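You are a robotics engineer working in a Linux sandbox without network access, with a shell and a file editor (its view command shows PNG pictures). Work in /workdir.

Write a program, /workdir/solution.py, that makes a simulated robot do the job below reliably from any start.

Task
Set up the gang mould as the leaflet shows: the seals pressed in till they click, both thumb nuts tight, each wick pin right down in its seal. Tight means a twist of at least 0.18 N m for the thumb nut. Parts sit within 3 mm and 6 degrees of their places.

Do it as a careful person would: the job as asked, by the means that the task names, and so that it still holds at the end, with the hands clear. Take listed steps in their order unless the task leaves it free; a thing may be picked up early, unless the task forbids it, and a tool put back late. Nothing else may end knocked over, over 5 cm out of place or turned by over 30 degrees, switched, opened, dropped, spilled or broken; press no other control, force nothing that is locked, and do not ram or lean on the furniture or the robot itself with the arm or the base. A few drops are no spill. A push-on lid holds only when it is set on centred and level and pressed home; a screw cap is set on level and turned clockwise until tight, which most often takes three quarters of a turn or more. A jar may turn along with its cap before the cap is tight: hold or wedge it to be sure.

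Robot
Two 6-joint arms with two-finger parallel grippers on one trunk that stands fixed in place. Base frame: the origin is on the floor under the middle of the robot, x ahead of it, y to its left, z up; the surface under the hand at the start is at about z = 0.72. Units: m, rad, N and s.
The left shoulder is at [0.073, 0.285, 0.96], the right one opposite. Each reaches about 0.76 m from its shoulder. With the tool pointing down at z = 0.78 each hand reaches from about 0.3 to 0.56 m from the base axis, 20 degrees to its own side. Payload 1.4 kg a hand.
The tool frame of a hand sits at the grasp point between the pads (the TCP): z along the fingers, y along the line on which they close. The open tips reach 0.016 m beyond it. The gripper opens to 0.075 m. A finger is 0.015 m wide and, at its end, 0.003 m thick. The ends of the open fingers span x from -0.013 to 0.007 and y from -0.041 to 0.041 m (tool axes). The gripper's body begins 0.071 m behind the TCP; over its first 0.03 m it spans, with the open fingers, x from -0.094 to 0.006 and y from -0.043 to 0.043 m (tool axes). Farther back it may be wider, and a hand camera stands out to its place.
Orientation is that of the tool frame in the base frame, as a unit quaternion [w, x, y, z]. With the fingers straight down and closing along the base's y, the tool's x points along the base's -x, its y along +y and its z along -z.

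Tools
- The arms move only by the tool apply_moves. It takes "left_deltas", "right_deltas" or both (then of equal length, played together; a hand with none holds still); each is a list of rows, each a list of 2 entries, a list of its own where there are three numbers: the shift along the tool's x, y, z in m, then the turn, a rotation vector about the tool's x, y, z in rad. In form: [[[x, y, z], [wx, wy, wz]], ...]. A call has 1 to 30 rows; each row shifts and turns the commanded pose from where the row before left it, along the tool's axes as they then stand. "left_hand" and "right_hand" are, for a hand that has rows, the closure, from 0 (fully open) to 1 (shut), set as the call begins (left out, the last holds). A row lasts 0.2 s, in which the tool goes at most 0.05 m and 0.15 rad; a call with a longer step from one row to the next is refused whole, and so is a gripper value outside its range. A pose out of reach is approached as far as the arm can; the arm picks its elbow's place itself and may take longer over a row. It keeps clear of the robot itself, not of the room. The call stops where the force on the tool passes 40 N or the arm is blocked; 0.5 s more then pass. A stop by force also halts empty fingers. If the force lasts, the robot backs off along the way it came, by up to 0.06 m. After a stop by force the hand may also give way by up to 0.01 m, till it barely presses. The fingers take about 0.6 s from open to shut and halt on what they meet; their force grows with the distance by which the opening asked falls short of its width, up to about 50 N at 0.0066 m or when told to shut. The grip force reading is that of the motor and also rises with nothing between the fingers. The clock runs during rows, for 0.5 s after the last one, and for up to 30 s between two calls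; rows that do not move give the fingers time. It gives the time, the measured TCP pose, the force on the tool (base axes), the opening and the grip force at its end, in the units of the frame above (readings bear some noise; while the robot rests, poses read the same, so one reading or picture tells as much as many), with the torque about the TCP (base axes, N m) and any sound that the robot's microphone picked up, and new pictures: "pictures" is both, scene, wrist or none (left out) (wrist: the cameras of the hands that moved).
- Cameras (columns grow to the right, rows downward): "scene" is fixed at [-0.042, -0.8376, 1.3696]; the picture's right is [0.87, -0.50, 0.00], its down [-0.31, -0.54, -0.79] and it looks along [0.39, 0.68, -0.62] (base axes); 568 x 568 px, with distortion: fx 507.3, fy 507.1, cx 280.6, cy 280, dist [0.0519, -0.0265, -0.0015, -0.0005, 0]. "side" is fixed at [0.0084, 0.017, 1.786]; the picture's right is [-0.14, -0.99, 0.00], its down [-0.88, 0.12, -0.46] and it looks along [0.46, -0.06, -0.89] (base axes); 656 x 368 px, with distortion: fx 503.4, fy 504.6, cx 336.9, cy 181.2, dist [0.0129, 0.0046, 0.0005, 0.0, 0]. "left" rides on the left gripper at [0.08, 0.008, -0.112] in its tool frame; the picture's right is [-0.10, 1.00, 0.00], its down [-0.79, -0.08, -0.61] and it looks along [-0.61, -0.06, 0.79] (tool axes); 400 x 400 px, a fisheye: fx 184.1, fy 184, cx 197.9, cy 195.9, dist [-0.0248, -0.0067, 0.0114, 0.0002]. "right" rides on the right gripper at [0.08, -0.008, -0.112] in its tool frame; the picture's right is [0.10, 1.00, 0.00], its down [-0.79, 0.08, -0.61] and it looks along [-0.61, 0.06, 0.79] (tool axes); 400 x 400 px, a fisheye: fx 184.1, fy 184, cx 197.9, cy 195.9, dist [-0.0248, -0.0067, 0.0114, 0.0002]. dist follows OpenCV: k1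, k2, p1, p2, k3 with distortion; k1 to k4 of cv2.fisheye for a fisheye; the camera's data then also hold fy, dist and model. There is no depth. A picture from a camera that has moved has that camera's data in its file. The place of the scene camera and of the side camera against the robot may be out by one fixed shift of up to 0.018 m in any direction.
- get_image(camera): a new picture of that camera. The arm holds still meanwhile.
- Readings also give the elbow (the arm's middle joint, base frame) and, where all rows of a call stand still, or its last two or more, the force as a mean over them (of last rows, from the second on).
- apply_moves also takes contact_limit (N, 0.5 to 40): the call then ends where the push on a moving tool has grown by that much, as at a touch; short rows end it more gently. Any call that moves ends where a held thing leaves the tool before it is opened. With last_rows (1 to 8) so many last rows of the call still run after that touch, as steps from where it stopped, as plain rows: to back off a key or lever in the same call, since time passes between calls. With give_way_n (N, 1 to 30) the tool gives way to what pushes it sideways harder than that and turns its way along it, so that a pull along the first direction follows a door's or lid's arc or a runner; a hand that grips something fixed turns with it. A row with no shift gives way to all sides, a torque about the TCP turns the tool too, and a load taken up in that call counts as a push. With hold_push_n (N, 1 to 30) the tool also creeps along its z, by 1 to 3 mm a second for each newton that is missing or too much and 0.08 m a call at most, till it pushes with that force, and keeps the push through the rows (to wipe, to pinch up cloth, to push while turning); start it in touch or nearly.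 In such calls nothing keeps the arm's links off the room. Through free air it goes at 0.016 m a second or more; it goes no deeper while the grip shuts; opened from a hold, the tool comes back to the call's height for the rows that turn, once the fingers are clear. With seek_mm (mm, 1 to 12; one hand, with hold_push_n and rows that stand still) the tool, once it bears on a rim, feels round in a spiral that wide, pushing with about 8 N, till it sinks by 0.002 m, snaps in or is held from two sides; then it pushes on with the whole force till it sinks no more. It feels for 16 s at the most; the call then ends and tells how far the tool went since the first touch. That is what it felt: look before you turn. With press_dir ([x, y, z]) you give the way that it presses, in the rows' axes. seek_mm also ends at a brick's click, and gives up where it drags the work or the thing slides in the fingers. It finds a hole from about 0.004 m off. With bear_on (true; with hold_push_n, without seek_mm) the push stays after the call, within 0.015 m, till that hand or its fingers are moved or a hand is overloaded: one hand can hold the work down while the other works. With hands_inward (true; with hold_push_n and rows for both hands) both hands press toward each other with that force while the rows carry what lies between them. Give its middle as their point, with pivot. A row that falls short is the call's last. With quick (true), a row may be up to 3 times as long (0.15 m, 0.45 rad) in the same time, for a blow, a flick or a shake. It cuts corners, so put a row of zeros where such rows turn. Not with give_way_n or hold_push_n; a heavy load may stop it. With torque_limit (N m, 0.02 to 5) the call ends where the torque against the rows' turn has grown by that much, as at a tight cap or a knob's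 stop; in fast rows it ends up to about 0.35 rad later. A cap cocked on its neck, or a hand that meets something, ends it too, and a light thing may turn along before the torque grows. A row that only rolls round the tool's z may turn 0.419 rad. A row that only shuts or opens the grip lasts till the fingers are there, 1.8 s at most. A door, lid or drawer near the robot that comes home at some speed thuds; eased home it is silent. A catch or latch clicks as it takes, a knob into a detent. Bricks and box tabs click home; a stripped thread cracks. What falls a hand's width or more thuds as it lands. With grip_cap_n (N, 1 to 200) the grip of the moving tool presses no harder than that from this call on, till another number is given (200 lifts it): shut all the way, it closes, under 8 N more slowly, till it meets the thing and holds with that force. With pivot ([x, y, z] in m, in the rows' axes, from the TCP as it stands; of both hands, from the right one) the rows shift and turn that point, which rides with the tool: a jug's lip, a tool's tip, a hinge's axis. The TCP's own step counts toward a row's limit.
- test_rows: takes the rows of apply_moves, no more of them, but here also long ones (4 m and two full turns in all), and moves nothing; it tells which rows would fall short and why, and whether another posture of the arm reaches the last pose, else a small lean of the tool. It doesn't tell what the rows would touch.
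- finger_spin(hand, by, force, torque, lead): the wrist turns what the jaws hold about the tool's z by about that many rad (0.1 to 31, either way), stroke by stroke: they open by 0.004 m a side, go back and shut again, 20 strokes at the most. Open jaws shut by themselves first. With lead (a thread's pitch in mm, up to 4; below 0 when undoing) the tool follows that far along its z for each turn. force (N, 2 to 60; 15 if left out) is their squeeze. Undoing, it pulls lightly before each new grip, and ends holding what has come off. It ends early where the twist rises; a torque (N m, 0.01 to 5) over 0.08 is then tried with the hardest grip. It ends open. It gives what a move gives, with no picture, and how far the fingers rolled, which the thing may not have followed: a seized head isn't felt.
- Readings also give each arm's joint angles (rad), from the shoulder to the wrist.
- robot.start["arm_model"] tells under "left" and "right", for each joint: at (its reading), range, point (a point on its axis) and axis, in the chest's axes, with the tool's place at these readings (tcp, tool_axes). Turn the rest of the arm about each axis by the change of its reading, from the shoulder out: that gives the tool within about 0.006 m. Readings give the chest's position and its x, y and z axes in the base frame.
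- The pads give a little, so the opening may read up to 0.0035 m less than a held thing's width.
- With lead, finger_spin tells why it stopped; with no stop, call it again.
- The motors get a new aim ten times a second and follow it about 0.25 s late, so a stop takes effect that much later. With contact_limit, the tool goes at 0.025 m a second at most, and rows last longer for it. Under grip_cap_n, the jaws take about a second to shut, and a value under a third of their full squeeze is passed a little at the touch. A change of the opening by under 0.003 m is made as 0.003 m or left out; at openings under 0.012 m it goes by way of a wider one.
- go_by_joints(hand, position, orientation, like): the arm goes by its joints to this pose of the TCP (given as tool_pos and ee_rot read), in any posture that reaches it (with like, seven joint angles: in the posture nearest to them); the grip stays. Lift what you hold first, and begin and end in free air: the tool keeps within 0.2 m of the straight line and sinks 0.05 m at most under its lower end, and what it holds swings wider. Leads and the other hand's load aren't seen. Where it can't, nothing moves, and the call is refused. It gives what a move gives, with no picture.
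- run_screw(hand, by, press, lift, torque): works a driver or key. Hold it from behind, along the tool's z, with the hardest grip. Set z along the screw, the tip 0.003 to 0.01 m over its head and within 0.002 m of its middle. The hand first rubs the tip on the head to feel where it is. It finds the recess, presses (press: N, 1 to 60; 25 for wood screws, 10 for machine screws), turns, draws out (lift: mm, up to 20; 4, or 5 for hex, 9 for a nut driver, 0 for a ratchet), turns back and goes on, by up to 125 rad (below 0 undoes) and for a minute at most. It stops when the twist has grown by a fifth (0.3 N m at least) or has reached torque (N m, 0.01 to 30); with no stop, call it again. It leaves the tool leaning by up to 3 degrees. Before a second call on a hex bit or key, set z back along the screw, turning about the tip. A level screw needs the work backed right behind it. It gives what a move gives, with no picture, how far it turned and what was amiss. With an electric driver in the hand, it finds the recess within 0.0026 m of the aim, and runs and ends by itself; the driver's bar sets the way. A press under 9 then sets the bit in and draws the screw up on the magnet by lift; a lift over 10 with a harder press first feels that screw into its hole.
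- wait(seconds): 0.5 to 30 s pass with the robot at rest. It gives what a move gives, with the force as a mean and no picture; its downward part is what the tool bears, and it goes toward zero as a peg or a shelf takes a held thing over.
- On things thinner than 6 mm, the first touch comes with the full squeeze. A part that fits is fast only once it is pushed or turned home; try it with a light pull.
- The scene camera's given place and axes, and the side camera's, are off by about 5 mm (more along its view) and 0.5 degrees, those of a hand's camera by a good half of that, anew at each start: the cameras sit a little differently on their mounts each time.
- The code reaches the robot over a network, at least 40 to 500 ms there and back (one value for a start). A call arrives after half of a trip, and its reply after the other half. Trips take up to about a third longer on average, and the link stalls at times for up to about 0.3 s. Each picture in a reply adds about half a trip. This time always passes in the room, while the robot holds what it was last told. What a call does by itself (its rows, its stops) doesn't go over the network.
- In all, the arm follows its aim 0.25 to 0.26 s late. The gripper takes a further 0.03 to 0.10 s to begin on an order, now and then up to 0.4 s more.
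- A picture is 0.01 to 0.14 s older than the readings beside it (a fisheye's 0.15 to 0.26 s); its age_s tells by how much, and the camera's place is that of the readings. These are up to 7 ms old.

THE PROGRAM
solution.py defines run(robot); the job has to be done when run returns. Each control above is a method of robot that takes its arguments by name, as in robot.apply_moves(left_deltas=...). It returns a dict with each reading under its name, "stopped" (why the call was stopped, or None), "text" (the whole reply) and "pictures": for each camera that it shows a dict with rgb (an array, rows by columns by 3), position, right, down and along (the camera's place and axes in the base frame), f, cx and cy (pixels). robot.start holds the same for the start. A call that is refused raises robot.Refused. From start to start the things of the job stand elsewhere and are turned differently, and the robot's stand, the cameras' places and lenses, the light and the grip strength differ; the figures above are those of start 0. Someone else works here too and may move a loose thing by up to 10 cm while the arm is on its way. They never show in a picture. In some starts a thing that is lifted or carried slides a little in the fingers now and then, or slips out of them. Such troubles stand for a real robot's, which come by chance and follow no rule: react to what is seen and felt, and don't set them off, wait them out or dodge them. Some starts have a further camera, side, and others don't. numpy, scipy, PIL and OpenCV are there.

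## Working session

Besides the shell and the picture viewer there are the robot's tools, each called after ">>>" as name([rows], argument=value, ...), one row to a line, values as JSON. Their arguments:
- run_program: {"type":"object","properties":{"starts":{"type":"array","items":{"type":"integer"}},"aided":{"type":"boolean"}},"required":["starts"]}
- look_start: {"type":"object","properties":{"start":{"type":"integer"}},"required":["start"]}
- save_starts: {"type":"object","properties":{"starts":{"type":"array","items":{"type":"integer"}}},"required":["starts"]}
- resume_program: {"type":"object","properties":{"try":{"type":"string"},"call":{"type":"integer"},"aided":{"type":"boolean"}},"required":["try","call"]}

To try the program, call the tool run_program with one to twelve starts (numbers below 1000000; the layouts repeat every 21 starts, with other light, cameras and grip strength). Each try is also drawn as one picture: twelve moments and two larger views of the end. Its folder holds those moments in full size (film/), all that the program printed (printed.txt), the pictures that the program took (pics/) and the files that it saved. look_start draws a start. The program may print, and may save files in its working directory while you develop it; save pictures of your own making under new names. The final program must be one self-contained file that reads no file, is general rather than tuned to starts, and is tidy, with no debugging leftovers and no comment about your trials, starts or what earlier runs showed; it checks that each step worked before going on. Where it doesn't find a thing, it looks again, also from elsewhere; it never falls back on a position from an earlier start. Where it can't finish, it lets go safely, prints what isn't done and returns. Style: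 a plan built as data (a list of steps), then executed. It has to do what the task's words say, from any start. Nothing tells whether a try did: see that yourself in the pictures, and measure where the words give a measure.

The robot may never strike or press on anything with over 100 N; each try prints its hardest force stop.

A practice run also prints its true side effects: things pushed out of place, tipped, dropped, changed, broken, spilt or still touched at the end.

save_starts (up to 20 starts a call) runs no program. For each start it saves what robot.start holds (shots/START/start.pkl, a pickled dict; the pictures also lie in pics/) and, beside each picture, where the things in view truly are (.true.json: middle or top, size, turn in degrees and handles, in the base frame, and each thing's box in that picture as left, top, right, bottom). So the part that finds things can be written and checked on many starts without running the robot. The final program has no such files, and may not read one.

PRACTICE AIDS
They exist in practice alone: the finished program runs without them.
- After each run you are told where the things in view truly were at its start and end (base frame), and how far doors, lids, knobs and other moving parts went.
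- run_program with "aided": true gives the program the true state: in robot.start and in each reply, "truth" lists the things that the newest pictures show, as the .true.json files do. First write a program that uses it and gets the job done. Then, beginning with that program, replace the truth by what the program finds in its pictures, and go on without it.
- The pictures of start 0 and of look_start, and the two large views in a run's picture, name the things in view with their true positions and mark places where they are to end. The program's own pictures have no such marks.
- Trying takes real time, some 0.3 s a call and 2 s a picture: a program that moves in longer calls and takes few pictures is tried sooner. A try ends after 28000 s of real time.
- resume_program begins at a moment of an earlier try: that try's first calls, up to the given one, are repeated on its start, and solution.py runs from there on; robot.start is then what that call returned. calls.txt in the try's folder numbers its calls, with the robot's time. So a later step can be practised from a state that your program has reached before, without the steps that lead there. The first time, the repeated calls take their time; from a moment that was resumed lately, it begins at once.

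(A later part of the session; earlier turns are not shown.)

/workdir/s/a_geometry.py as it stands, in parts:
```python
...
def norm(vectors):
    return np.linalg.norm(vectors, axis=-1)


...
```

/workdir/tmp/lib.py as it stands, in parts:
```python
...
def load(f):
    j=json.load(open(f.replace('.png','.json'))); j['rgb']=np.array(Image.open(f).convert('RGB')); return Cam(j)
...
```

```bash
cd /workdir && cat > tmp/stats.py <<'E'
import sys,re,json,numpy as np,collections
S=collections.defaultdict(list)
for run in sys.argv[1:]:
    kind=None; n=0; pecks=0; big=[]; line=''
    for l in open(run+'/notes.txt'):
        w=l.split()
        if not w: continue
        if w[0] in('move','out','drag'): kind=w[1] if w[0]!='drag' else 'pin'; n=0; pecks=0
        elif w[0]=='hold':
            a=json.loads('['+l.split('] [')[1].split(']')[0]+']'); n+=1
            sup=max(json.loads('['+l.split('[')[1].split(']')[0]+']')); S[kind+' hold support'].append(sup)
            if max(map(abs,a[:3]))>2 or max(map(abs,a[3:]))>30: big.append((kind,n,a,sup))
        elif w[0]=='locate': S[w[1]+' locate support'].append(float(w[3]))
        elif w[0]=='seen': S[w[1]+' seen support'].append(float(w[3])); S[w[1]+' seen z'].append(float(w[6].strip(','))); S[w[1]+' seen xy'].append(round(np.hypot(float(w[4].strip('[,')),float(w[5].strip(','))),1))
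        elif w[0]=='gripped': S[kind+' opening'].append(float(w[1]))
        elif w[0]=='at': pecks+=1
        elif w[0]=='==' and kind: line+=' %s%d'%(kind[0],pecks); pecks=0
    print(run[5:],line,big)
for k in sorted(S): v=sorted(S[k]); print(k,len(v),v[:4],v[len(v)//2],v[-3:])
E
python tmp/stats.py runs/021_*
```

```text
021_start63  c0 s5 s6 s4 s4 t3 t3 t3 t3 p5 n4 []
021_start64  c0 s5 s5 s6 s4 t3 t3 t3 t3 p5 n4 n4 c3 c3 c3 c3 p2 p2 p2 p2 []
021_start67  s4 s8 s4 s3 t3 t3 t3 t3 p5 n4 n4 c3 c3 c3 c3 p2 p2 [('pin', 4, [-1.6, 0.4, -2.2, -18.7, 0.0, 13.4], 0.45), ('pin', 5, [-1.6, 0.4, -2.3, -19.4, 0.0, 13.8], 0.48), ('pin', 6, [-1.7, 0.3, -2.3, -19.3, 0.0, 13.7], 0.49), ('pin', 7, [-1.6, 0.4, -2.3, -19.1, 0.0, 13.6], 0.47), ('pin', 8, [-1.6, 0.4, -2.3, -19.2, 0.0, 13.7], 0.48), ('pin', 9, [-1.7, 0.3, -2.4, -19.2, 0.0, 13.6], 0.49), ('pin', 10, [-1.6, 0.4, -2.3, -19.1, 0.0, 13.6], 0.45), ('pin', 11, [-1.6, 0.4, -2.2, -18.9, 0.0, 13.4], 0.51), ('pin', 12, [-1.7, 0.3, -2.4, -19.4, 0.0, 13.8], 0.51), ('pin', 13, [-1.7, 0.2, -2.5, -20.2, 0.0, 14.3], 0.6)]
021_start69  s4 s4 s5 s4 t3 t3 t9 t3 p5 n4 n4 c3 c3 c3 c3 p3 p2 p2 p2 [('tube', 2, [3.1, 0.3, -1.5, -11.0, 39.8, 3.3], 0.49)]
021_start70  s5 s5 [('seal', 4, [-1.1, -0.2, 2.0, 0.2, 38.5, -0.1], 0.67)]
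021_start72  s4 s4 s4 s5 t3 t3 t3 t3 p5 n4 n4 c3 c3 c3 c3 p2 p2 p2 []
021_start75  s4 s7 s4 s4 t3 t3 t3 t3 p5 n4 n4 c3 c3 c3 c3 p2 p2 p2 []
021_start77  s4 s4 s4 s4 t3 t3 t3 t3 p11 n4 n12 c3 c3 c3 c3 []
021_start79  s5 s4 s5 s11 t3 t3 t3 t3 p5 n4 n4 c3 c3 c3 c3 p3 p2 p2 p2 [('seal', 3, [-0.4, -0.2, 0.7, 0.6, 38.1, -0.4], 0.85), ('cap', 2, [0.0, 0.1, -1.4, 0.2, -34.5, -0.1], 0.52)]
021_start81  s4 s5 s5 s4 t3 t3 t3 t3 p5 n4 n4 c3 c3 c3 c3 p2 p2 p2 p2 [('plate', 2, [0.5, 0.0, 7.0, 1.3, -6.6, -0.3], 1.0), ('cap', 2, [0.5, 0.2, -0.5, 1.0, -35.9, -0.6], 0.59)]
cap hold support 68 [0.41, 0.42, 0.43, 0.44] 0.67 [0.95, 0.97, 0.98]
cap locate support 102 [0.05, 0.12, 0.47, 0.47] 0.88 [0.97, 0.99, 0.99]
cap opening 34 [43.5, 43.5, 43.6, 43.7] 44.5 [44.9, 44.9, 45.0]
cap seen support 32 [0.43, 0.45, 0.46, 0.49] 0.58 [0.69, 0.7, 0.7]
cap seen xy 32 [np.float64(0.1), np.float64(0.2), np.float64(0.2), np.float64(0.2)] 0.9 [np.float64(1.7), np.float64(1.8), np.float64(1.9)]
cap seen z 32 [-1.6, -1.5, -1.4, -1.4] -0.6 [0.5, 0.5, 0.6]
nut hold support 44 [0.71, 0.71, 0.72, 0.73] 0.86 [0.95, 0.96, 1.0]
nut locate support 38 [0.74, 0.75, 0.75, 0.75] 0.86 [0.94, 0.94, 0.96]
nut opening 19 [28.3, 28.3, 28.6, 28.6] 28.9 [29.3, 29.3, 29.4]
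nut seen support 17 [0.52, 0.52, 0.61, 0.64] 0.68 [0.76, 0.77, 0.79]
nut seen xy 17 [np.float64(0.1), np.float64(0.1), np.float64(0.2), np.float64(0.2)] 0.4 [np.float64(0.8), np.float64(0.9), np.float64(0.9)]
nut seen z 17 [-0.1, -0.0, 0.2, 0.3] 0.6 [0.9, 1.0, 1.1]
pin hold support 138 [0.31, 0.35, 0.35, 0.39] 0.79 [1.0, 1.0, 1.0]
pin locate support 64 [0.54, 0.67, 0.67, 0.67] 0.87 [1.0, 1.0, 1.0]
pin opening 32 [11.5, 11.5, 11.5, 11.5] 11.8 [11.9, 11.9, 11.9]
pin seen support 24 [0.23, 0.39, 0.5, 0.5] 0.77 [0.92, 0.92, 0.96]
pin seen xy 24 [np.float64(0.0), np.float64(0.1), np.float64(0.1), np.float64(0.1)] 0.2 [np.float64(0.4), np.float64(0.4), np.float64(0.6)]
pin seen z 24 [-2.5, -2.2, -2.2, -2.0] -1.4 [-0.6, -0.4, -0.3]
plate hold support 28 [0.89, 0.92, 0.93, 0.94] 0.96 [0.99, 1.0, 1.0]
plate locate support 18 [0.95, 0.95, 0.96, 0.97] 0.98 [1.0, 1.0, 1.0]
plate opening 9 [55.5, 55.6, 55.6, 55.7] 55.7 [55.7, 55.7, 55.9]
plate seen support 9 [0.77, 0.8, 0.81, 0.94] 0.98 [0.99, 1.0, 1.0]
plate seen xy 9 [np.float64(0.4), np.float64(0.5), np.float64(0.6), np.float64(0.6)] 0.7 [np.float64(1.2), np.float64(1.3), np.float64(1.4)]
plate seen z 9 [-1.9, -0.8, -0.6, 0.1] 0.1 [0.5, 0.9, 1.1]
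seal hold support 87 [0.56, 0.59, 0.65, 0.66] 0.88 [1.0, 1.0, 1.0]
seal locate support 86 [0.03, 0.03, 0.62, 0.65] 0.8 [0.93, 0.95, 0.95]
seal opening 42 [27.4, 27.4, 27.4, 27.7] 28.3 [28.8, 33.3, 34.2]
seal seen support 38 [0.6, 0.6, 0.61, 0.61] 0.73 [0.8, 0.8, 0.83]
seal seen xy 38 [np.float64(0.0), np.float64(0.1), np.float64(0.2), np.float64(0.3)] 0.9 [np.float64(2.1), np.float64(2.7), np.float64(3.1)]
seal seen z 38 [-1.1, -0.7, -0.7, -0.7] 0.1 [1.8, 1.9, 2.3]
tube hold support 72 [0.49, 0.57, 0.72, 0.74] 0.91 [0.98, 0.98, 0.99]
tube locate support 72 [0.64, 0.69, 0.7, 0.71] 0.85 [0.94, 0.94, 0.95]
tube opening 36 [36.2, 36.2, 36.2, 36.2] 36.9 [37.2, 37.2, 37.2]
tube seen support 36 [0.78, 0.8, 0.82, 0.84] 0.89 [0.94, 0.95, 0.96]
tube seen xy 36 [np.float64(0.1), np.float64(0.1), np.float64(0.1), np.float64(0.2)] 0.7 [np.float64(1.4), np.float64(1.5), np.float64(1.7)]
tube seen z 36 [-1.6, -1.6, -1.3, -1.3] -0.3 [0.5, 0.5, 1.4]
```

```bash
cd /workdir && cat > tmp/slips.py <<'E'
# jumps of a carried part relative to the read tool, from the truth
import pickle,sys,numpy as np
from scipy.spatial.transform import Rotation
for run in sys.argv[1:]:
    L=pickle.load(open(run+'/log.pkl','rb')); prev={}
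    for i,(n,kw,r) in enumerate(L):
        for h in ('left','right'):
            if h+'_deltas' not in kw: continue
            if kw.get(h+'_hand')!=1 or 'grip_cap_n' in kw or not r.get('truth'): prev.pop(h,None); continue
            w,x,y,z=r[h+'_ee_rot']; R=Rotation.from_quat([x,y,z,w]).as_matrix(); p=np.array(r[h+'_tool_pos'])
            grip=lambda t:np.array(t['centre'])+[0,0,{'mould tube':.033,'wick pin':.06}.get(t['name'],0)]
            t=min(r['truth'],key=lambda t:np.linalg.norm(grip(t)-p-R[:,2]*.012)); d=grip(t)-p-R[:,2]*.012
            if np.linalg.norm(d)>.04: prev.pop(h,None); continue
            if h in prev and prev[h][0]==t['name'] and (abs(d[2]-prev[h][1][2])>.0045 or abs(t.get('tilt',0)-prev[h][2])>2.5 or r['stopped']):
                print(run[5:],i,round(r['clock']),h,t['name'],'dz %.1f'%(1e3*(d[2]-prev[h][1][2])),'tilt',prev[h][2],t.get('tilt'),'rows',len(kw[h+'_deltas']),'z',t['centre'][2],r[h+'_gripper_width'],(r['stopped'] or '')[30:60])
            prev[h]=(t['name'],d,t.get('tilt',0))
E
python tmp/slips.py runs/021_* runs/018_* runs/019_* runs/020_* | awk '!/wick pin/ || ++n<12' | head -70
```

```text
021_start63 146 261 right tip seal dz 7.1 tilt 1 1 rows 17 z 0.772 0.0274 
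021_start63 153 275 right tip seal dz 6.1 tilt 1 0 rows 5 z 0.742 0.0294 
021_start63 156 278 right tip seal dz -6.3 tilt 0 0 rows 2 z 0.741 0.0294 
021_start63 224 400 right tip seal dz 0.5 tilt 2 6 rows 14 z 0.744 0.0274 
021_start63 225 402 right tip seal dz 4.0 tilt 6 9 rows 5 z 0.743 0.0277 
021_start63 228 405 right tip seal dz -0.2 tilt 8 2 rows 2 z 0.741 0.0297 
021_start63 229 406 right tip seal dz -5.3 tilt 2 0 rows 2 z 0.741 0.0294 
021_start63 249 442 left tip seal dz 5.1 tilt 0 0 rows 6 z 0.742 0.0297 
021_start63 399 712 right mould tube dz 4.7 tilt 0 0 rows 14 z 0.792 0.0557 
021_start63 400 713 right mould tube dz 5.0 tilt 0 0 rows 2 z 0.792 0.0557 
021_start64 113 256 left tip seal dz 5.3 tilt 1 0 rows 6 z 0.742 0.03 
021_start64 302 669 left mould tube dz 6.5 tilt 0 0 rows 2 z 0.792 0.0559 
021_start64 303 673 left mould tube dz 6.1 tilt 0 0 rows 14 z 0.792 0.0559 
021_start64 304 674 left mould tube dz 5.1 tilt 0 0 rows 1 z 0.792 0.0559 
021_start64 473 1158 right centring cap dz -7.2 tilt 1 1 rows 16 z 0.877 0.0448 
021_start67 48 107 right tip seal dz 6.0 tilt 1 1 rows 20 z 0.771 0.0279 
021_start67 54 121 right tip seal dz 5.4 tilt 0 0 rows 6 z 0.742 0.0295 
021_start67 56 124 right tip seal dz -5.2 tilt 0 0 rows 2 z 0.741 0.0295 
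021_start67 105 229 left tip seal dz 4.5 tilt 0 0 rows 6 z 0.742 0.0303 
021_start67 127 275 left tip seal dz 6.5 tilt 0 0 rows 6 z 0.741 0.0294 
021_start67 242 515 right mould tube dz 6.8 tilt 0 0 rows 14 z 0.792 0.0556 
021_start67 638 1447 right wick pin dz 10.1 tilt 1 25 rows 13 z 0.912 0.0118 
021_start67 639 1450 right wick pin dz -3.5 tilt 25 28 rows 6 z 0.915 0.0118  the arm was blocked; the comm
021_start69 52 113 left tip seal dz 4.6 tilt 1 0 rows 6 z 0.742 0.0298 
021_start69 54 116 left tip seal dz -5.2 tilt 0 0 rows 5 z 0.741 0.0298 
021_start69 135 281 right mould tube dz 4.8 tilt 1 0 rows 10 z 0.827 0.0368 
021_start69 248 516 left mould tube dz 7.7 tilt 0 0 rows 14 z 0.792 0.0557 
021_start69 436 1018 right centring cap dz -5.9 tilt 0 4 rows 21 z 0.875 0.0435 
021_start69 549 1261 right wick pin dz 1.9 tilt 1 9 rows 13 z 0.853 0.0118 
021_start69 553 1267 right wick pin dz -4.8 tilt 10 10 rows 5 z 0.823 0.0118 
021_start70 46 99 right tip seal dz 9.1 tilt 1 1 rows 17 z 0.771 0.0281 
021_start70 52 112 right tip seal dz 5.0 tilt 0 0 rows 5 z 0.742 0.0296 
021_start70 55 115 right tip seal dz -5.5 tilt 0 0 rows 2 z 0.741 0.0296 
021_start70 92 188 left tip seal dz -6.1 tilt 1 2 rows 15 z 0.77 0.0279 
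021_start70 95 194 left tip seal dz -8.4 tilt 1 0 rows 6 z 0.742 0.0 the held thing left the tool; 
021_start70 143 293 left tip seal dz 10.1 tilt 0 0 rows 6 z 0.742 0.0286 
021_start70 152 313 left tip seal dz 1.4 tilt 2 5 rows 7 z 0.742 0.0286 
021_start70 153 317 left tip seal dz -1.6 tilt 5 1 rows 14 z 0.742 0.0286 
021_start70 159 331 left tip seal dz -1.3 tilt 4 0 rows 14 z 0.742 0.0286 
021_start70 173 362 left tip seal dz -3.0 tilt 4 0 rows 14 z 0.742 0.0286 
021_start70 174 364 left tip seal dz 2.3 tilt 0 4 rows 6 z 0.742 0.0286 
021_start70 181 376 left tip seal dz -2.6 tilt 4 0 rows 1 z 0.742 0.0286 
021_start70 195 407 left tip seal dz -1.3 tilt 4 1 rows 14 z 0.742 0.0286 
021_start70 209 438 left tip seal dz -2.5 tilt 4 1 rows 14 z 0.742 0.0286 
021_start70 215 452 left tip seal dz -2.3 tilt 4 0 rows 14 z 0.742 0.0286 
021_start70 223 466 left tip seal dz -3.6 tilt 3 0 rows 2 z 0.742 0.0284 
021_start70 231 483 left tip seal dz -0.7 tilt 3 0 rows 14 z 0.742 0.0284 
021_start70 237 497 left tip seal dz -1.7 tilt 4 0 rows 14 z 0.742 0.0284 
021_start70 238 499 left tip seal dz 1.5 tilt 0 3 rows 6 z 0.743 0.0284 
021_start70 243 510 left tip seal dz -2.0 tilt 4 1 rows 14 z 0.742 0.0277 
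021_start70 251 528 left tip seal dz -2.6 tilt 3 0 rows 14 z 0.742 0.0275 
021_start70 252 530 left tip seal dz 1.6 tilt 0 3 rows 6 z 0.742 0.0275 
021_start72 45 90 right tip seal dz 4.8 tilt 0 1 rows 11 z 0.771 0.0278 
021_start72 51 103 right tip seal dz 5.2 tilt 0 0 rows 5 z 0.742 0.0295 
021_start72 95 189 left tip seal dz 6.4 tilt 0 0 rows 6 z 0.742 0.03 
021_start72 135 266 right mould tube dz 9.2 tilt 1 1 rows 12 z 0.83 0.0362 
021_start72 240 467 right mould tube dz 6.6 tilt 0 0 rows 14 z 0.792 0.0557 
021_start72 241 468 right mould tube dz 4.6 tilt 0 0 rows 2 z 0.792 0.0557 
021_start72 242 472 right mould tube dz 5.1 tilt 0 0 rows 14 z 0.792 0.0557 
021_start72 533 1159 right wick pin dz -5.0 tilt 1 1 rows 14 z 0.955 0.0118 
021_start72 591 1269 right wick pin dz 0.5 tilt 2 5 rows 13 z 0.822 0.0118 
021_start72 592 1271 right wick pin dz 1.4 tilt 5 1 rows 5 z 0.808 0.012 
021_start72 616 1316 right wick pin dz 14.5 tilt 3 36 rows 13 z 0.912 0.0118 : the arm was blocked; the com
021_start75 45 86 right tip seal dz 6.0 tilt 1 1 rows 17 z 0.773 0.0277 
021_start75 76 142 right tip seal dz 2.6 tilt 1 9 rows 6 z 0.743 0.0302 
021_start75 80 146 right tip seal dz -0.8 tilt 7 0 rows 2 z 0.741 0.0302 
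021_start75 141 261 right mould tube dz 4.6 tilt 1 1 rows 11 z 0.835 0.037 
021_start75 163 299 left mould tube dz -5.1 tilt 1 1 rows 12 z 0.83 0.0372 
021_start75 243 441 right mould tube dz 7.0 tilt 0 0 rows 14 z 0.792 0.0557 
021_start75 245 445 right mould tube dz 5.0 tilt 0 0 rows 14 z 0.792 0.0557 
```

```bash
cd /workdir && cat build.sh && wc -l s/*.py && cat s/a_geometry.py s/b_shapes.py s/c_vision.py
```

```text
#!/bin/bash
# build.sh            -> dev build of the full program;  build.sh x/foo.py -> experiment;  build.sh final -> clean program
cd /workdir
if [ "$1" = final ]; then cat s/[a-x]_*.py | grep -v '#D$' > solution.py
elif [ -z "$1" ]; then (cat s/[a-y]_*.py; echo 'run = wrapped(run)') > solution.py
else cat s/[a-y]_*.py "$@" > solution.py; fi
python -c "import ast;ast.parse(open('/workdir/solution.py').read())" && wc -l solution.py
  160 s/a_geometry.py
  178 s/b_shapes.py
  171 s/c_vision.py
  212 s/d_arm.py
  150 s/e_finding.py
   91 s/f_paths.py
  214 s/g_bench.py
  229 s/h_handling.py
  246 s/i_steps.py
   52 s/j_plan.py
   54 s/y_dev.py
 1757 total
"""Sets up the gang mould: seals, tubes, clamp plate, thumb nuts, caps and wick pins.

Each hand first calibrates its camera against its own fingers, and its arm against the plate and the base.
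Every part is then found in pictures, picked up, measured in the hand, steered into its place and checked.
Poses are 4x4 matrices in the base frame; units are m, rad and N.
"""
from contextlib import suppress
from dataclasses import dataclass, field
from itertools import product

import cv2
import numpy as np
from scipy.ndimage import gaussian_filter1d
from scipy.spatial.transform import Rotation

# ---------------------------------------------------------------- geometry

X, Y, Z = np.eye(3)
MM = 0.001
DEG = np.pi / 180
TABLE = 0.72


class Trouble(Exception):
    """An action did not work out; the text says how."""


class OutOfReach(Trouble):
    """No hand can get at a part."""


def turn(axis, angle):
    """Rotation about axis 0, 1 or 2, for one angle or an array of them."""
    angle = np.asarray(angle, float)
    T = np.broadcast_to(np.eye(4), angle.shape + (4, 4)).copy()
    i, j = (axis + 1) % 3, (axis + 2) % 3
    T[..., i, i] = T[..., j, j] = np.cos(angle)
    T[..., j, i] = np.sin(angle)
    T[..., i, j] = -np.sin(angle)
    return T


def shift(vector):
    vector = np.asarray(vector, float)
    T = np.broadcast_to(np.eye(4), vector.shape[:-1] + (4, 4)).copy()
    T[..., :3, 3] = vector
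    return T


def rigid(six):
    """The pose that a shift and a rotation vector stand for."""
    six = np.array(six, float)
    T = shift(six[..., :3])
    T[..., :3, :3] = Rotation.from_rotvec(six[..., 3:]).as_matrix()
    return T


def six_of(T):
    return np.concatenate([T[..., :3, 3], Rotation.from_matrix(T[..., :3, :3]).as_rotvec()], -1)


inv = np.linalg.inv


def norm(vectors):
    return np.linalg.norm(vectors, axis=-1)


def place_of(T):
    return T[..., :3, 3]


def carry(T, points):
    """Points of a frame, seen from outside it; T may be a stack of poses."""
    points = np.asarray(points, float)
    if points.ndim == 1:
        return T[..., :3, :3] @ points + place_of(T)
    return points @ np.swapaxes(T[..., :3, :3], -1, -2) + place_of(T)[..., None, :]


def standing(x, y, z=TABLE, yaw=0.0):
    return shift(np.stack(np.broadcast_arrays(x, y, z), -1)) @ turn(2, yaw)


def yaw_of(T):
    return np.arctan2(T[..., 1, 0], T[..., 0, 0])


def tilt_of(T):
    return np.arccos(np.clip(T[..., 2, 2], -1, 1))


def spread(xy, z, tilt, yaw):
    """Covariance of a pose from its standard deviations."""
    return np.diag(np.square([xy, xy, z, tilt, tilt, yaw]))


# ---------------------------------------------------------------- the arm's kinematics

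SHOULDER = {"left": np.array([0.06, 0.3, 0.96]), "right": np.array([0.06, -0.3, 0.96])}
UPPER_ARM, FOREARM, FOREARM_BEND = 0.264, np.hypot(0.245, 0.06), np.arctan2(0.06, 0.245)
LINKS = shift([[0, 0, 0], [0.02, 0, 0], [0, 0, UPPER_ARM], [0.245, 0, 0.06], [0, 0, -0.074], [0, 0, 0]])
JOINT_AXES = (2, 1, 1, 1, 0, 2)
JOINT_ZEROS = np.array([0, 0, 1, 1, 0, 0]) * np.pi / 2
JOINT_LIMITS = np.array([[-2.0, -1.536, 0.035, -1.536, -1.536, -2.059], [2.0, 2.059, 3.054, 1.536, 1.536, 2.059]])
JOINT_STIFFNESS = np.array([80, 80, 80, 10, 10, 10.0])
FINGERS_DOWN = turn(1, np.pi)
FLANGE_TO_TOOL = FINGERS_DOWN @ shift([0.044, 0, 0.1663])


def leaning(yaw, pitch):
    """Tool orientation: the fingers point `pitch` off the vertical toward `yaw` and close on a level line."""
    return turn(2, yaw) @ turn(1, -np.asarray(pitch)) @ FINGERS_DOWN


def joint_frames(side, q):
    """The frames of the six joints, then the tool's."""
    T, frames = shift(SHOULDER[side]), []
    for j in range(6):
        T = T @ LINKS[j] @ turn(JOINT_AXES[j], q[..., j] - JOINT_ZEROS[j])
        frames.append(T)
    return frames + [T @ FLANGE_TO_TOOL]


def forward(side, q):
    return joint_frames(side, q)[-1]


def inverse(side, T):
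    """Joint angles for tool poses; NaN where a pose is too far away."""
    flange = T @ inv(FLANGE_TO_TOOL)
    wrist = place_of(flange) - SHOULDER[side]
    azimuth = np.arctan2(wrist[..., 1], wrist[..., 0])
    local = turn(2, -azimuth) @ flange
    pitch = np.arctan2(-local[..., 0, 2], local[..., 2, 2])
    roll = np.arcsin(np.clip(-local[..., 1, 2], -1, 1))
    spin = np.arctan2(local[..., 1, 0], local[..., 1, 1])
    out = norm(wrist[..., :2]) - 0.074 * np.sin(pitch) - 0.02
    up = wrist[..., 2] + 0.074 * np.cos(pitch)
    cosine = (out ** 2 + up ** 2 - UPPER_ARM ** 2 - FOREARM ** 2) / (2 * UPPER_ARM * FOREARM)
    bend = np.arccos(np.where(abs(cosine) < 1, cosine, np.nan))
    lift = np.arctan2(out, up) - np.arctan2(FOREARM * np.sin(bend), UPPER_ARM + FOREARM * np.cos(bend))
    elbow = bend + FOREARM_BEND
    return np.stack([azimuth, lift, elbow, np.pi - lift - elbow - pitch, roll, spin], -1)


def joint_room(q):
    """How far the joints are from their limits and from a stretched elbow; negative if out of reach."""
    room = np.minimum(q - JOINT_LIMITS[0], JOINT_LIMITS[1] - q).min(-1)
    return np.nan_to_num(np.minimum(room, (q[..., 2] - FOREARM_BEND - 0.2) / 2), nan=-1.0)


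def levers(side, q, point):
    """Motion of a point that rides on the tool (three rows) and the tool's turn (three rows) per joint."""
    frames = joint_frames(side, q)
    axes = np.stack([frames[j][..., :3, JOINT_AXES[j]] for j in range(6)], -2)
    pivots = np.stack([place_of(frame) for frame in frames[:6]], -2)
    return np.swapaxes(np.concatenate([np.cross(axes, point[..., None, :] - pivots), axes], -1), -1, -2)


# ---------------------------------------------------------------- shapes of the parts and of the hand

PLAIN = np.zeros(3)  # an edge with any change of colour; the others name the colour that lies inside it
BLUISH = np.array([-1, 0, 1]) / np.sqrt(2)
REDDISH = np.array([1, -2, 0]) / np.sqrt(5)
GREENISH = np.array([-1, 1, 0]) / np.sqrt(2)
BRASSY = np.array([0, 0, -1])
DARK = -np.ones(3) / np.sqrt(3)
ANY, FAR, NEAR = 0, -1, 1  # an edge counts from all sides, or only on the side away from or toward the camera


def edge_rows(points, tangents, outwards, tint, side):
    columns = [points, tangents, outwards, tint, [side]]
    return np.hstack([np.broadcast_to(c, (len(points), np.shape(c)[-1])) for c in columns])


def rim(radius, z, tint, side=ANY, y=0.0, count=32):
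    """A level circle; with a negative radius it is the rim of a hole."""
    angles = (np.arange(count) + 0.5) * 2 * np.pi / count
    out = np.stack([np.cos(angles), np.sin(angles), 0 * angles], 1)
    return edge_rows([0, y, z] + abs(radius) * out, np.cross(Z, out), np.sign(radius) * out, tint, side)


def stroke(a, b, outward, tint, side=ANY, step=0.005):
    a, b = np.array(a, float), np.array(b, float)
    count = max(2, round(norm(b - a) / step))
    points = a + (np.arange(count)[:, None] + 0.5) / count * (b - a)
    return edge_rows(points, (b - a) / norm(b - a), outward, tint, side)


def border(hx, hy, z, tint, side=ANY, corner=0.006):
    """A level rectangle without its corners."""
    return np.vstack([stroke([s * hx, corner - hy, z], [s * hx, hy - corner, z], s * X, tint, side) for s in (-1, 1)]
                     + [stroke([corner - hx, s * hy, z], [hx - corner, s * hy, z], s * Y, tint, side, 0.003)
                        for s in (-1, 1)])


def drum(radius, z0, z1, y=0.0):
    return [0, y, 0, 0, radius, z0, z1]


def block(hx, hy, z0, z1, x=0.0, y=0.0):
    return [x, y, hx, hy, 0, z0, z1]


class Shape:
    """A rigid thing in its own frame, whose origin is the middle of its foot.

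    `solids` (drums and blocks) give its bulk. `edges` and `flanks` (radius, z0, z1, y, tint of a round wall)
    give what a camera sees of it.
    """

    def __init__(self, solids, edges=(), flanks=()):
        self.solids = np.array(solids, float).reshape(-1, 7)
        self.edges = np.vstack([np.zeros((0, 13)), *edges])
        self.flanks = list(flanks)

    def distance(self, points):
        """Signed distance of points from the bulk."""
        p, s = points[..., None, :], self.solids
        dx, dy = abs(p[..., 0] - s[:, 0]) - s[:, 2], abs(p[..., 1] - s[:, 1]) - s[:, 3]
        out = np.hypot(np.maximum(dx, 0), np.maximum(dy, 0)) + np.minimum(np.maximum(dx, dy), 0) - s[:, 4]
        up = np.maximum(s[:, 5] - p[..., 2], p[..., 2] - s[:, 6])
        return (np.hypot(np.maximum(out, 0), np.maximum(up, 0)) + np.minimum(np.maximum(out, up), 0)).min(-1)

    def hides(self, eye, points, margin=0.0):
        """Which of the points lie behind the bulk."""
        s, ray = self.solids, (points - eye)[:, None] + 1e-9
        reach = s[:, 2:4] + s[:, 4:5]
        low, high = np.c_[s[:, :2] - reach, s[:, 5]] - margin, np.c_[s[:, :2] + reach, s[:, 6]] + margin
        a, b = (low - eye) / ray, (high - eye) / ray
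        first, last = np.maximum(np.minimum(a, b).max(-1), 0), np.minimum(np.maximum(a, b).min(-1), 1)
        axis, flat = s[:, :2] - eye[:2], ray[..., :2]
        nearest = np.clip((axis * flat).sum(-1) / (flat ** 2).sum(-1), first, last)
        return ((first < last) & ((s[:, 4] == 0) | (norm(nearest[..., None] * flat - axis) < s[:, 4] + margin))).any(1)

    def outline(self, eye):
        """The edges that can be seen from a point."""
        facing = ((eye - self.edges[:, :3]) * self.edges[:, 6:9]).sum(1)
        rows = [self.edges[facing * self.edges[:, 12] >= 0]]
        for radius, z0, z1, y, tint in self.flanks:
            dx, dy = eye[0], eye[1] - y
            if np.hypot(dx, dy) > 1.2 * radius:
                for angle in np.arctan2(dy, dx) + np.array([-1, 1]) * np.arccos(radius / np.hypot(dx, dy)):
                    out = np.array([np.cos(angle), np.sin(angle), 0])
                    rows.append(stroke([0, y, z0] + radius * out, [0, y, z1] + radius * out, out, tint, step=0.003))
        rows = np.vstack(rows)
        return rows[~self.hides(eye, rows[:, :3], -0.3 * MM)]


POCKETS = (np.arange(4) - 1.5) * 0.054
POSTS = np.array([-0.14, 0.14])
BASE_TOP, POST_TOP, STUD_TOP = 0.016, 0.0965, 0.1335
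PLATE_REST = TABLE + 0.012

BASE = Shape([block(0.04, 0.16, 0, BASE_TOP)] + [drum(0.01, 0, POST_TOP, y) for y in POSTS]
             + [drum(0.004, POST_TOP, STUD_TOP, y) for y in POSTS],
             [border(0.0402, 0.1599, BASE_TOP, BLUISH)]
             + [rim(-0.0199, BASE_TOP, PLAIN, y=y, count=24) for y in POCKETS])
PLATE = Shape([block(0.028, 0.158, 0, 0.008)],
              [border(0.0278, 0.1578, 0.008, BLUISH, FAR)]
              + [rim(-0.0195, 0.008, BLUISH, FAR, y, 24) for y in POCKETS]
              + [rim(-0.0041, 0.008, BLUISH, FAR, y, 8) for y in POSTS])
SEAL = Shape([drum(0.019, 0, 0.007), drum(0.0156, 0.007, 0.015), drum(0.013, 0.015, 0.0166)],
             [rim(0.019, 0, REDDISH, NEAR), rim(0.019, 0.007, REDDISH, FAR), rim(0.0141, 0.0166, REDDISH, FAR),
              rim(0.0156, 0.00704, PLAIN, NEAR)],
             [(0.019, 0, 0.007, 0, REDDISH), (0.0156, 0.009, 0.015, 0, REDDISH)])
TUBE = Shape([drum(0.019, 0, 0.102), drum(0.0228, 0.073, 0.076), drum(0.017, 0.102, 0.104)],
             [rim(-0.0157, 0.104, -DARK), rim(0.019, 0.102, PLAIN, NEAR), rim(0.02275, 0.076, PLAIN),
              rim(0.019, 0.0761, PLAIN, NEAR), rim(0.019, 0, PLAIN, NEAR)],
             [(0.019, 0.078, 0.101, 0, PLAIN), (0.019, 0.002, 0.07, 0, PLAIN)])
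HUB_TOP = 0.019
CAP = Shape([drum(0.023, 0, 0.0156), drum(0.0065, 0.0156, HUB_TOP)],
            [rim(0.023, 0, GREENISH, NEAR), rim(0.023, 0.0156, GREENISH, FAR), rim(-0.0195, 0.0156, PLAIN)],
            [(0.023, 0, 0.0156, 0, GREENISH)])
NUT = Shape([drum(0.0146, 0.0075, 0.0204), drum(0.0081, 0, 0.0075)],
            [rim(0.0146, 0.0075, BRASSY, NEAR), rim(0.0146, 0.0204, PLAIN), rim(-0.004, 0.0204, -DARK, count=12),
             rim(0.0081, 0, PLAIN, NEAR, count=16)],
            [(0.0146, 0.0075, 0.0204, 0, BRASSY), (0.0081, 0, 0.0075, 0, PLAIN)])
PIN = Shape([drum(0.0064, 0.129, 0.1457), drum(0.0015, 0, 0.129)],
            [rim(0.0064, 0.129, DARK, NEAR, count=12), rim(0.0064, 0.1457, DARK, FAR, count=12)],
            [(0.0064, 0.129, 0.1457, 0, DARK), (0.0017, 0.008, 0.126, 0, DARK)])
RACKED_PIN = Shape(PIN.solids, [PIN.edges], [PIN.flanks[0], (0.0017, 0.045, 0.126, 0, DARK)])
PIN_POINT, PIN_ROOT = 0.0015, 0.0385  # where the rod is last seen when it hangs free, and when it stands in the rack
RACK = Shape([block(0.014, 0.09, 0, 0.04)])
MOULD = Shape([block(0.028, 0.158, 0, 0.125), block(0.023, 0.104, 0, 0.136)])
REST = Shape([block(0.036, 0.004, -0.012, 0, y=y) for y in (-0.117, 0.117)] + [block(0.005, 0.117, -0.012, -0.008)])
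TRUNK = Shape([block(0.16, 0.42, 0.76, 0.86)])
RACK_HOLES = (np.arange(4) - 1.5) * 0.046
LEAFLET_LEAN = turn(1, 30 * DEG)
LEAFLET = Shape([block(0.1, 0.214, 0, 0.297, x=0.1)],
                [stroke(-0.2126 * Y, 0.2126 * Y, -Z, BLUISH, step=0.01)]
                + [stroke(s * 0.2126 * Y, s * 0.2126 * Y + 0.09 * Z, s * Y, BLUISH) for s in (-1, 1)])

# A finger from its tip to its root: z, thickness and front edge, in the tool frame.
FINGER = MM * np.array([[16, 2.4, -4], [14, 2.6, -5.5], [7, 3.9, -11.5], [0, 5.1, -17.2], [-7, 6.2, -22.1],
                        [-14, 7.7, -26.5], [-22, 11, -31.6], [-34, 15.9, -39.5], [-46, 20.8, -66], [-56, 24, -92],
                        [-71, 24, -94]])
TIP = np.array([0.003, 0, 0.012])  # the middle of the finger tips' round ends, in the tool frame
FINGER_BACK = 0.0064
CAMERA_MOUNT = {
    side: np.array([[0.0976 * s, -0.78694, -0.60926, 0.0801], [0.99522, 0.0773 * s, 0.05965 * s, y],
                    [0, -0.61217, 0.79072, z], [0, 0, 0, 1]])
    for side, s, y, z in (("left", -1, 0.0086, -0.1117), ("right", 1, -0.0069, -0.112))}


def finger_shape(opening):
    """The dark outline of both fingers as the hand's own camera sees it."""
    edges = []
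    for s in (-1, 1):
        outer = [[FINGER_BACK - 0.0087 * z, s * (opening / 2 + thick), z] for z, thick, _ in FINGER[1:9]]
        inner = [[x * MM, s * opening / 2, z * MM]
                 for x, z in ((-6.84, 12), (-14.32, 4), (-21.47, -6), (-28.93, -18), (-38.14, -32))]
        for line, outward in ((outer, s * Y), (inner, -s * Y)):
            edges += [stroke(a, b, outward, DARK, step=0.0025) for a, b in zip(line, line[1:])]
    return Shape([], edges)


def hand_pieces(opening):
    """Corner points of convex pieces that make up the hand."""
    pieces = [np.array(list(product((-0.094, 0.012), (-0.05, 0.05), (-0.069, -0.101)))),
              np.array(list(product((-0.075, -0.012), (-0.033, 0.033), (-0.101, -0.22))))]
    for s, upper in product((-1, 1), range(1, len(FINGER))):
        pieces.append(np.array([[x, s * (opening / 2 + y), z] for z, thick, front in FINGER[upper - 1:upper + 1]
                                for x in (front, FINGER_BACK) for y in (0, thick)]))
    return pieces


def hand_balls(opening):
    """Balls (x, y, z, radius) that fill the hand, with some margin on all but the fingers."""
    balls = [[x, s * (opening / 2 + thick / 2), z - 0.001, thick / 2] for s in (-1, 1) for z, thick, front in FINGER[1:-1]
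             for x in np.linspace(front + thick / 2, FINGER_BACK - thick / 2, 4)]
    balls += [[x, y, -0.086, 0.022] for x in (-0.079, -0.044, -0.008) for y in (-0.033, 0, 0.033)]
    balls += [[-0.044, 0, z, 0.038] for z in (-0.125, -0.165, -0.205, -0.24)] + [[-0.09, 0, -0.175, 0.04]]
    balls += [[0.015, 0, -0.12, 0.02], [0.05, 0, -0.125, 0.02], [0.088, 0, -0.118, 0.027]]
    return np.array(balls)


# ---------------------------------------------------------------- pictures


class View:
    """A picture of a hand camera, with the arm's joints at that moment and the camera's pose."""

    def __init__(self, picture, side, q, opening):
        self.rgb = np.asarray(picture["rgb"], np.uint8)
        self.focal = np.array([picture["f"], picture["fy"]])
        self.centre = np.array([picture["cx"], picture["cy"]])
        self.bend = np.r_[np.array(picture["dist"])[::-1], 1]
        self.side, self.q, self.opening = side, q, opening
        self.pose = forward(side, q) @ CAMERA_MOUNT[side]
        self.clear = np.zeros(self.rgb.shape[:2], np.uint8)
        half = len(self.clear) // 2
        cv2.circle(self.clear, (half, half), half - 6, 1, -1)

    def mask_hand(self, mount):
        """Marks the pixels that the hand itself covers."""
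        hand = np.zeros_like(self.clear)
        for corners in hand_pieces(self.opening):
            mix = np.linspace(0, 1, 5)[:, None, None, None]
            points = (mix * corners[:, None] + (1 - mix) * corners).reshape(-1, 3)
            pixels = self.lens(carry(inv(mount), points))
            cv2.fillConvexPoly(hand, cv2.convexHull(np.round(pixels).astype(np.int32)), 1)
        self.clear[cv2.dilate(hand, np.ones((5, 5), np.uint8)) > 0] = 0

    def lens(self, points):
        off_axis = np.hypot(points[..., 0], points[..., 1]) + 1e-12
        angle = np.minimum(np.arctan2(off_axis, points[..., 2]), 1.7)
        scale = angle * np.polyval(self.bend, angle ** 2) / off_axis
        return points[..., :2] * scale[..., None] * self.focal + self.centre

    def project(self, points):
        return self.lens((points - self.eye) @ self.pose[:3, :3])

    @property
    def eye(self):
        return place_of(self.pose)

    def shows(self, pixels):
        column, row = np.moveaxis(np.clip(np.round(pixels).astype(int), 0, len(self.clear) - 1), -1, 0)
        return self.clear[row, column] > 0

    def sample(self, pixels):
        """Colours at a two-dimensional array of pixel positions."""
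        return cv2.remap(self.rgb.astype(np.float32), pixels.astype(np.float32), None, cv2.INTER_CUBIC,
                         borderMode=cv2.BORDER_REPLICATE)


@dataclass
class Match:
    """A fitted pose, its covariance, the number of edge points in view and the share of them that fit."""
    pose: np.ndarray
    covariance: np.ndarray
    count: int
    support: float


def edge_offsets(view, pixels, normals, tints, scale):
    """How far along its normal each edge point finds its edge in the picture, and how strong that edge is."""
    steps = np.arange(-max(4, 2.5 * scale), max(4, 2.5 * scale) + 0.1, 0.5)
    across = pixels[:, None] + steps[:, None] * normals[:, None]
    along = (normals[:, ::-1] * [-1, 1])[:, None]
    colours = sum(view.sample(across + k * along) for k in (-1, 0, 1)) / 3
    slope = -2 * gaussian_filter1d(colours, 1.2, axis=1, order=1)
    response = np.where(tints.any(1)[:, None], np.einsum("nsc,nc->ns", slope, tints), norm(slope))
    before, here, after = response[:, :-2], response[:, 1:-1], response[:, 2:]
    peaks = np.where((here > before) & (here >= after) & (here > 2), here, 0)
    best = np.arange(len(peaks)), np.argmax(np.sqrt(peaks) * np.exp(-(steps[1:-1] / scale) ** 2 / 2), 1)
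    curve = np.minimum(before[best] - 2 * here[best] + after[best], -1e-6)
    offsets = steps[1:-1][best[1]] + 0.25 * (before[best] - after[best]) / curve
    return np.where(peaks[best] > 0, offsets, 9.0), peaks[best]


def visible_edges(view, shape, pose, blockers):
    """Points, tangents, outward directions and tints of the edges that a view should show."""
    rows = shape.outline(carry(inv(pose), view.eye))
    points = carry(pose, rows[:, :3])
    keep = view.shows(view.project(points))
    for other, where in blockers:
        back = inv(where)
        keep &= ~other.hides(carry(back, view.eye), carry(back, points), 1.5 * MM)
    return points[keep], rows[keep, 3:6] @ pose[:3, :3].T, rows[keep, 6:9] @ pose[:3, :3].T, rows[keep, 9:12]


def fit(views, things, covariance, scales, frame=None, blockers=()):
    """Moves (shape, pose) pairs as one body till their edges lie on those of the views.

    The covariance tells how far they may move, in `frame` (by default that of the first). `scales` are
    the widths in pixels of the successive searches. Returns where that frame went.
    """
    frame = things[0][1] if frame is None else frame
    stiffness, six = inv(covariance), np.zeros(6)
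    for scale in scales:
        moved = frame @ rigid(six)
        slopes, offsets, strengths = [np.zeros((0, 6))], [np.zeros(0)], [np.zeros(0)]
        for view, (shape, pose) in product(views, things):
            others = [blocker for blocker in blockers if blocker[1] is not pose]
            points, tangents, outwards, tints = visible_edges(view, shape, moved @ inv(frame) @ pose, others)
            if not len(points):
                continue
            pixels = view.project(points)
            flow = np.stack([view.project(points + 1e-5 * axis) - pixels for axis in (X, Y, Z)], -1) / 1e-5
            normals = np.einsum("nij,nj->ni", flow, tangents)[:, ::-1] * [-1, 1]
            normals *= (np.sign(np.einsum("ni,nij,nj->n", normals, flow, outwards)) / (norm(normals) + 1e-9))[:, None]
            offset, strength = edge_offsets(view, pixels, normals, tints, scale)
            pull = np.einsum("ni,nij->nj", normals, flow) @ frame[:3, :3]
            slopes.append(np.hstack([pull, np.cross((points - place_of(moved)) @ frame[:3, :3], pull)]))
            offsets.append(offset)
            strengths.append(strength)
        slopes, offsets, strengths = map(np.concatenate, (slopes, offsets, strengths))
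        step = np.zeros(6)
        for _ in range(5):
            misfit = (offsets - slopes @ step) / (0.5 * scale)
            weighted = slopes.T * strengths / (strengths + 6) / (1 + misfit ** 2) ** 2 / (0.5 * scale) ** 2
            step = np.linalg.solve(weighted @ slopes + stiffness, weighted @ offsets - stiffness @ six)
        six = six + step
    fitting = (strengths > 3) & (abs(offsets - slopes @ step) < 0.7)
    return Match(frame @ rigid(six), inv(weighted @ slopes + stiffness), len(fitting),
                 fitting.sum() / max(len(fitting), 1))


def contrast(views, shape, poses, reach=3 * MM, most=120):
    """For each trial pose, how well the shape's tinted edges show in the views, from -1 to 1."""
    total, count = np.zeros(len(poses)), np.full(len(poses), 10.0)
    for view in views:
        rows = shape.outline(carry(inv(poses[len(poses) // 2]), view.eye))
        rows = rows[rows[:, 9:12].any(1)]
        rows = rows[::len(rows) // most + 1]
        inside, outside = (view.project(carry(poses, rows[:, :3] + s * reach * rows[:, 6:9])) for s in (-1, 1))
        seen = view.shows(inside) & view.shows(outside)
        total += (np.tanh(((view.sample(inside) - view.sample(outside)) * rows[:, 9:12]).sum(-1) / 20) * seen).sum(1)
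        count += seen.sum(1)
    return total / count


def rod_end(view, pose, guess):
    """The height on a pin at which the dark line of its rod ends in the picture; None if that is not plain to see."""
    heights = guess + np.arange(32, -26, -0.5) * MM
    across = np.cross(pose[:3, 2], place_of(pose) - view.eye)
    offsets = np.array([-4.5, -3.5, -0.6, 0.6, 3.5, 4.5])[:, None] * MM * across / norm(across)
    pixels = view.project(carry(pose, heights[:, None] * Z)[:, None] + offsets)
    left, middle, right = np.log(np.maximum(view.sample(pixels), 0).sum(-1) + 30).reshape(-1, 3, 2).mean(-1).T
    ridge = np.minimum(left, right) - middle
    ends = np.arange(24, len(heights) - 16)
    above = np.array([ridge[end - 20:end].mean() for end in ends])
    below = np.array([abs(ridge[end:end + 16]).mean() for end in ends])
    best = (np.minimum(above, 0.15 + 0.2 * above) - below).argmax()
    around = slice(ends[best] - 8, ends[best] + 10)
    note('   rod', mm(heights[ends[best]] - guess), f2([above[best], below[best], np.ptp([left[around], right[around]])]))  #D
    if above[best] < 0.08 or below[best] > min(0.1, 0.4 * above[best]) or np.ptp([left[around], right[around]]) > 0.6:
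        return None
    half = np.cumsum(ridge[around] - above[best] / 2).argmax()
    return heights[around][half]


def pull_to_rod_end(view, match, pose, expected):
    """Corrects the match of a pin at `pose` so that its rod ends at the expected height; tells whether it could."""
    seen = rod_end(view, pose, expected)
    if seen is None:
        return False
    end, axis = carry(pose, expected * Z), pose[:3, 2]
    ray = (end - view.eye) / norm(end - view.eye)
    normal = axis - (axis @ ray) * ray
    slope = (np.array([normal, np.cross(end - place_of(match.pose), normal)]) @ match.pose[:3, :3]).ravel()
    gain = match.covariance @ slope / (slope @ match.covariance @ slope + (0.4 * MM * norm(normal)) ** 2)
    match.pose = match.pose @ rigid(gain * (normal @ axis) * (seen - expected))
    return True
```

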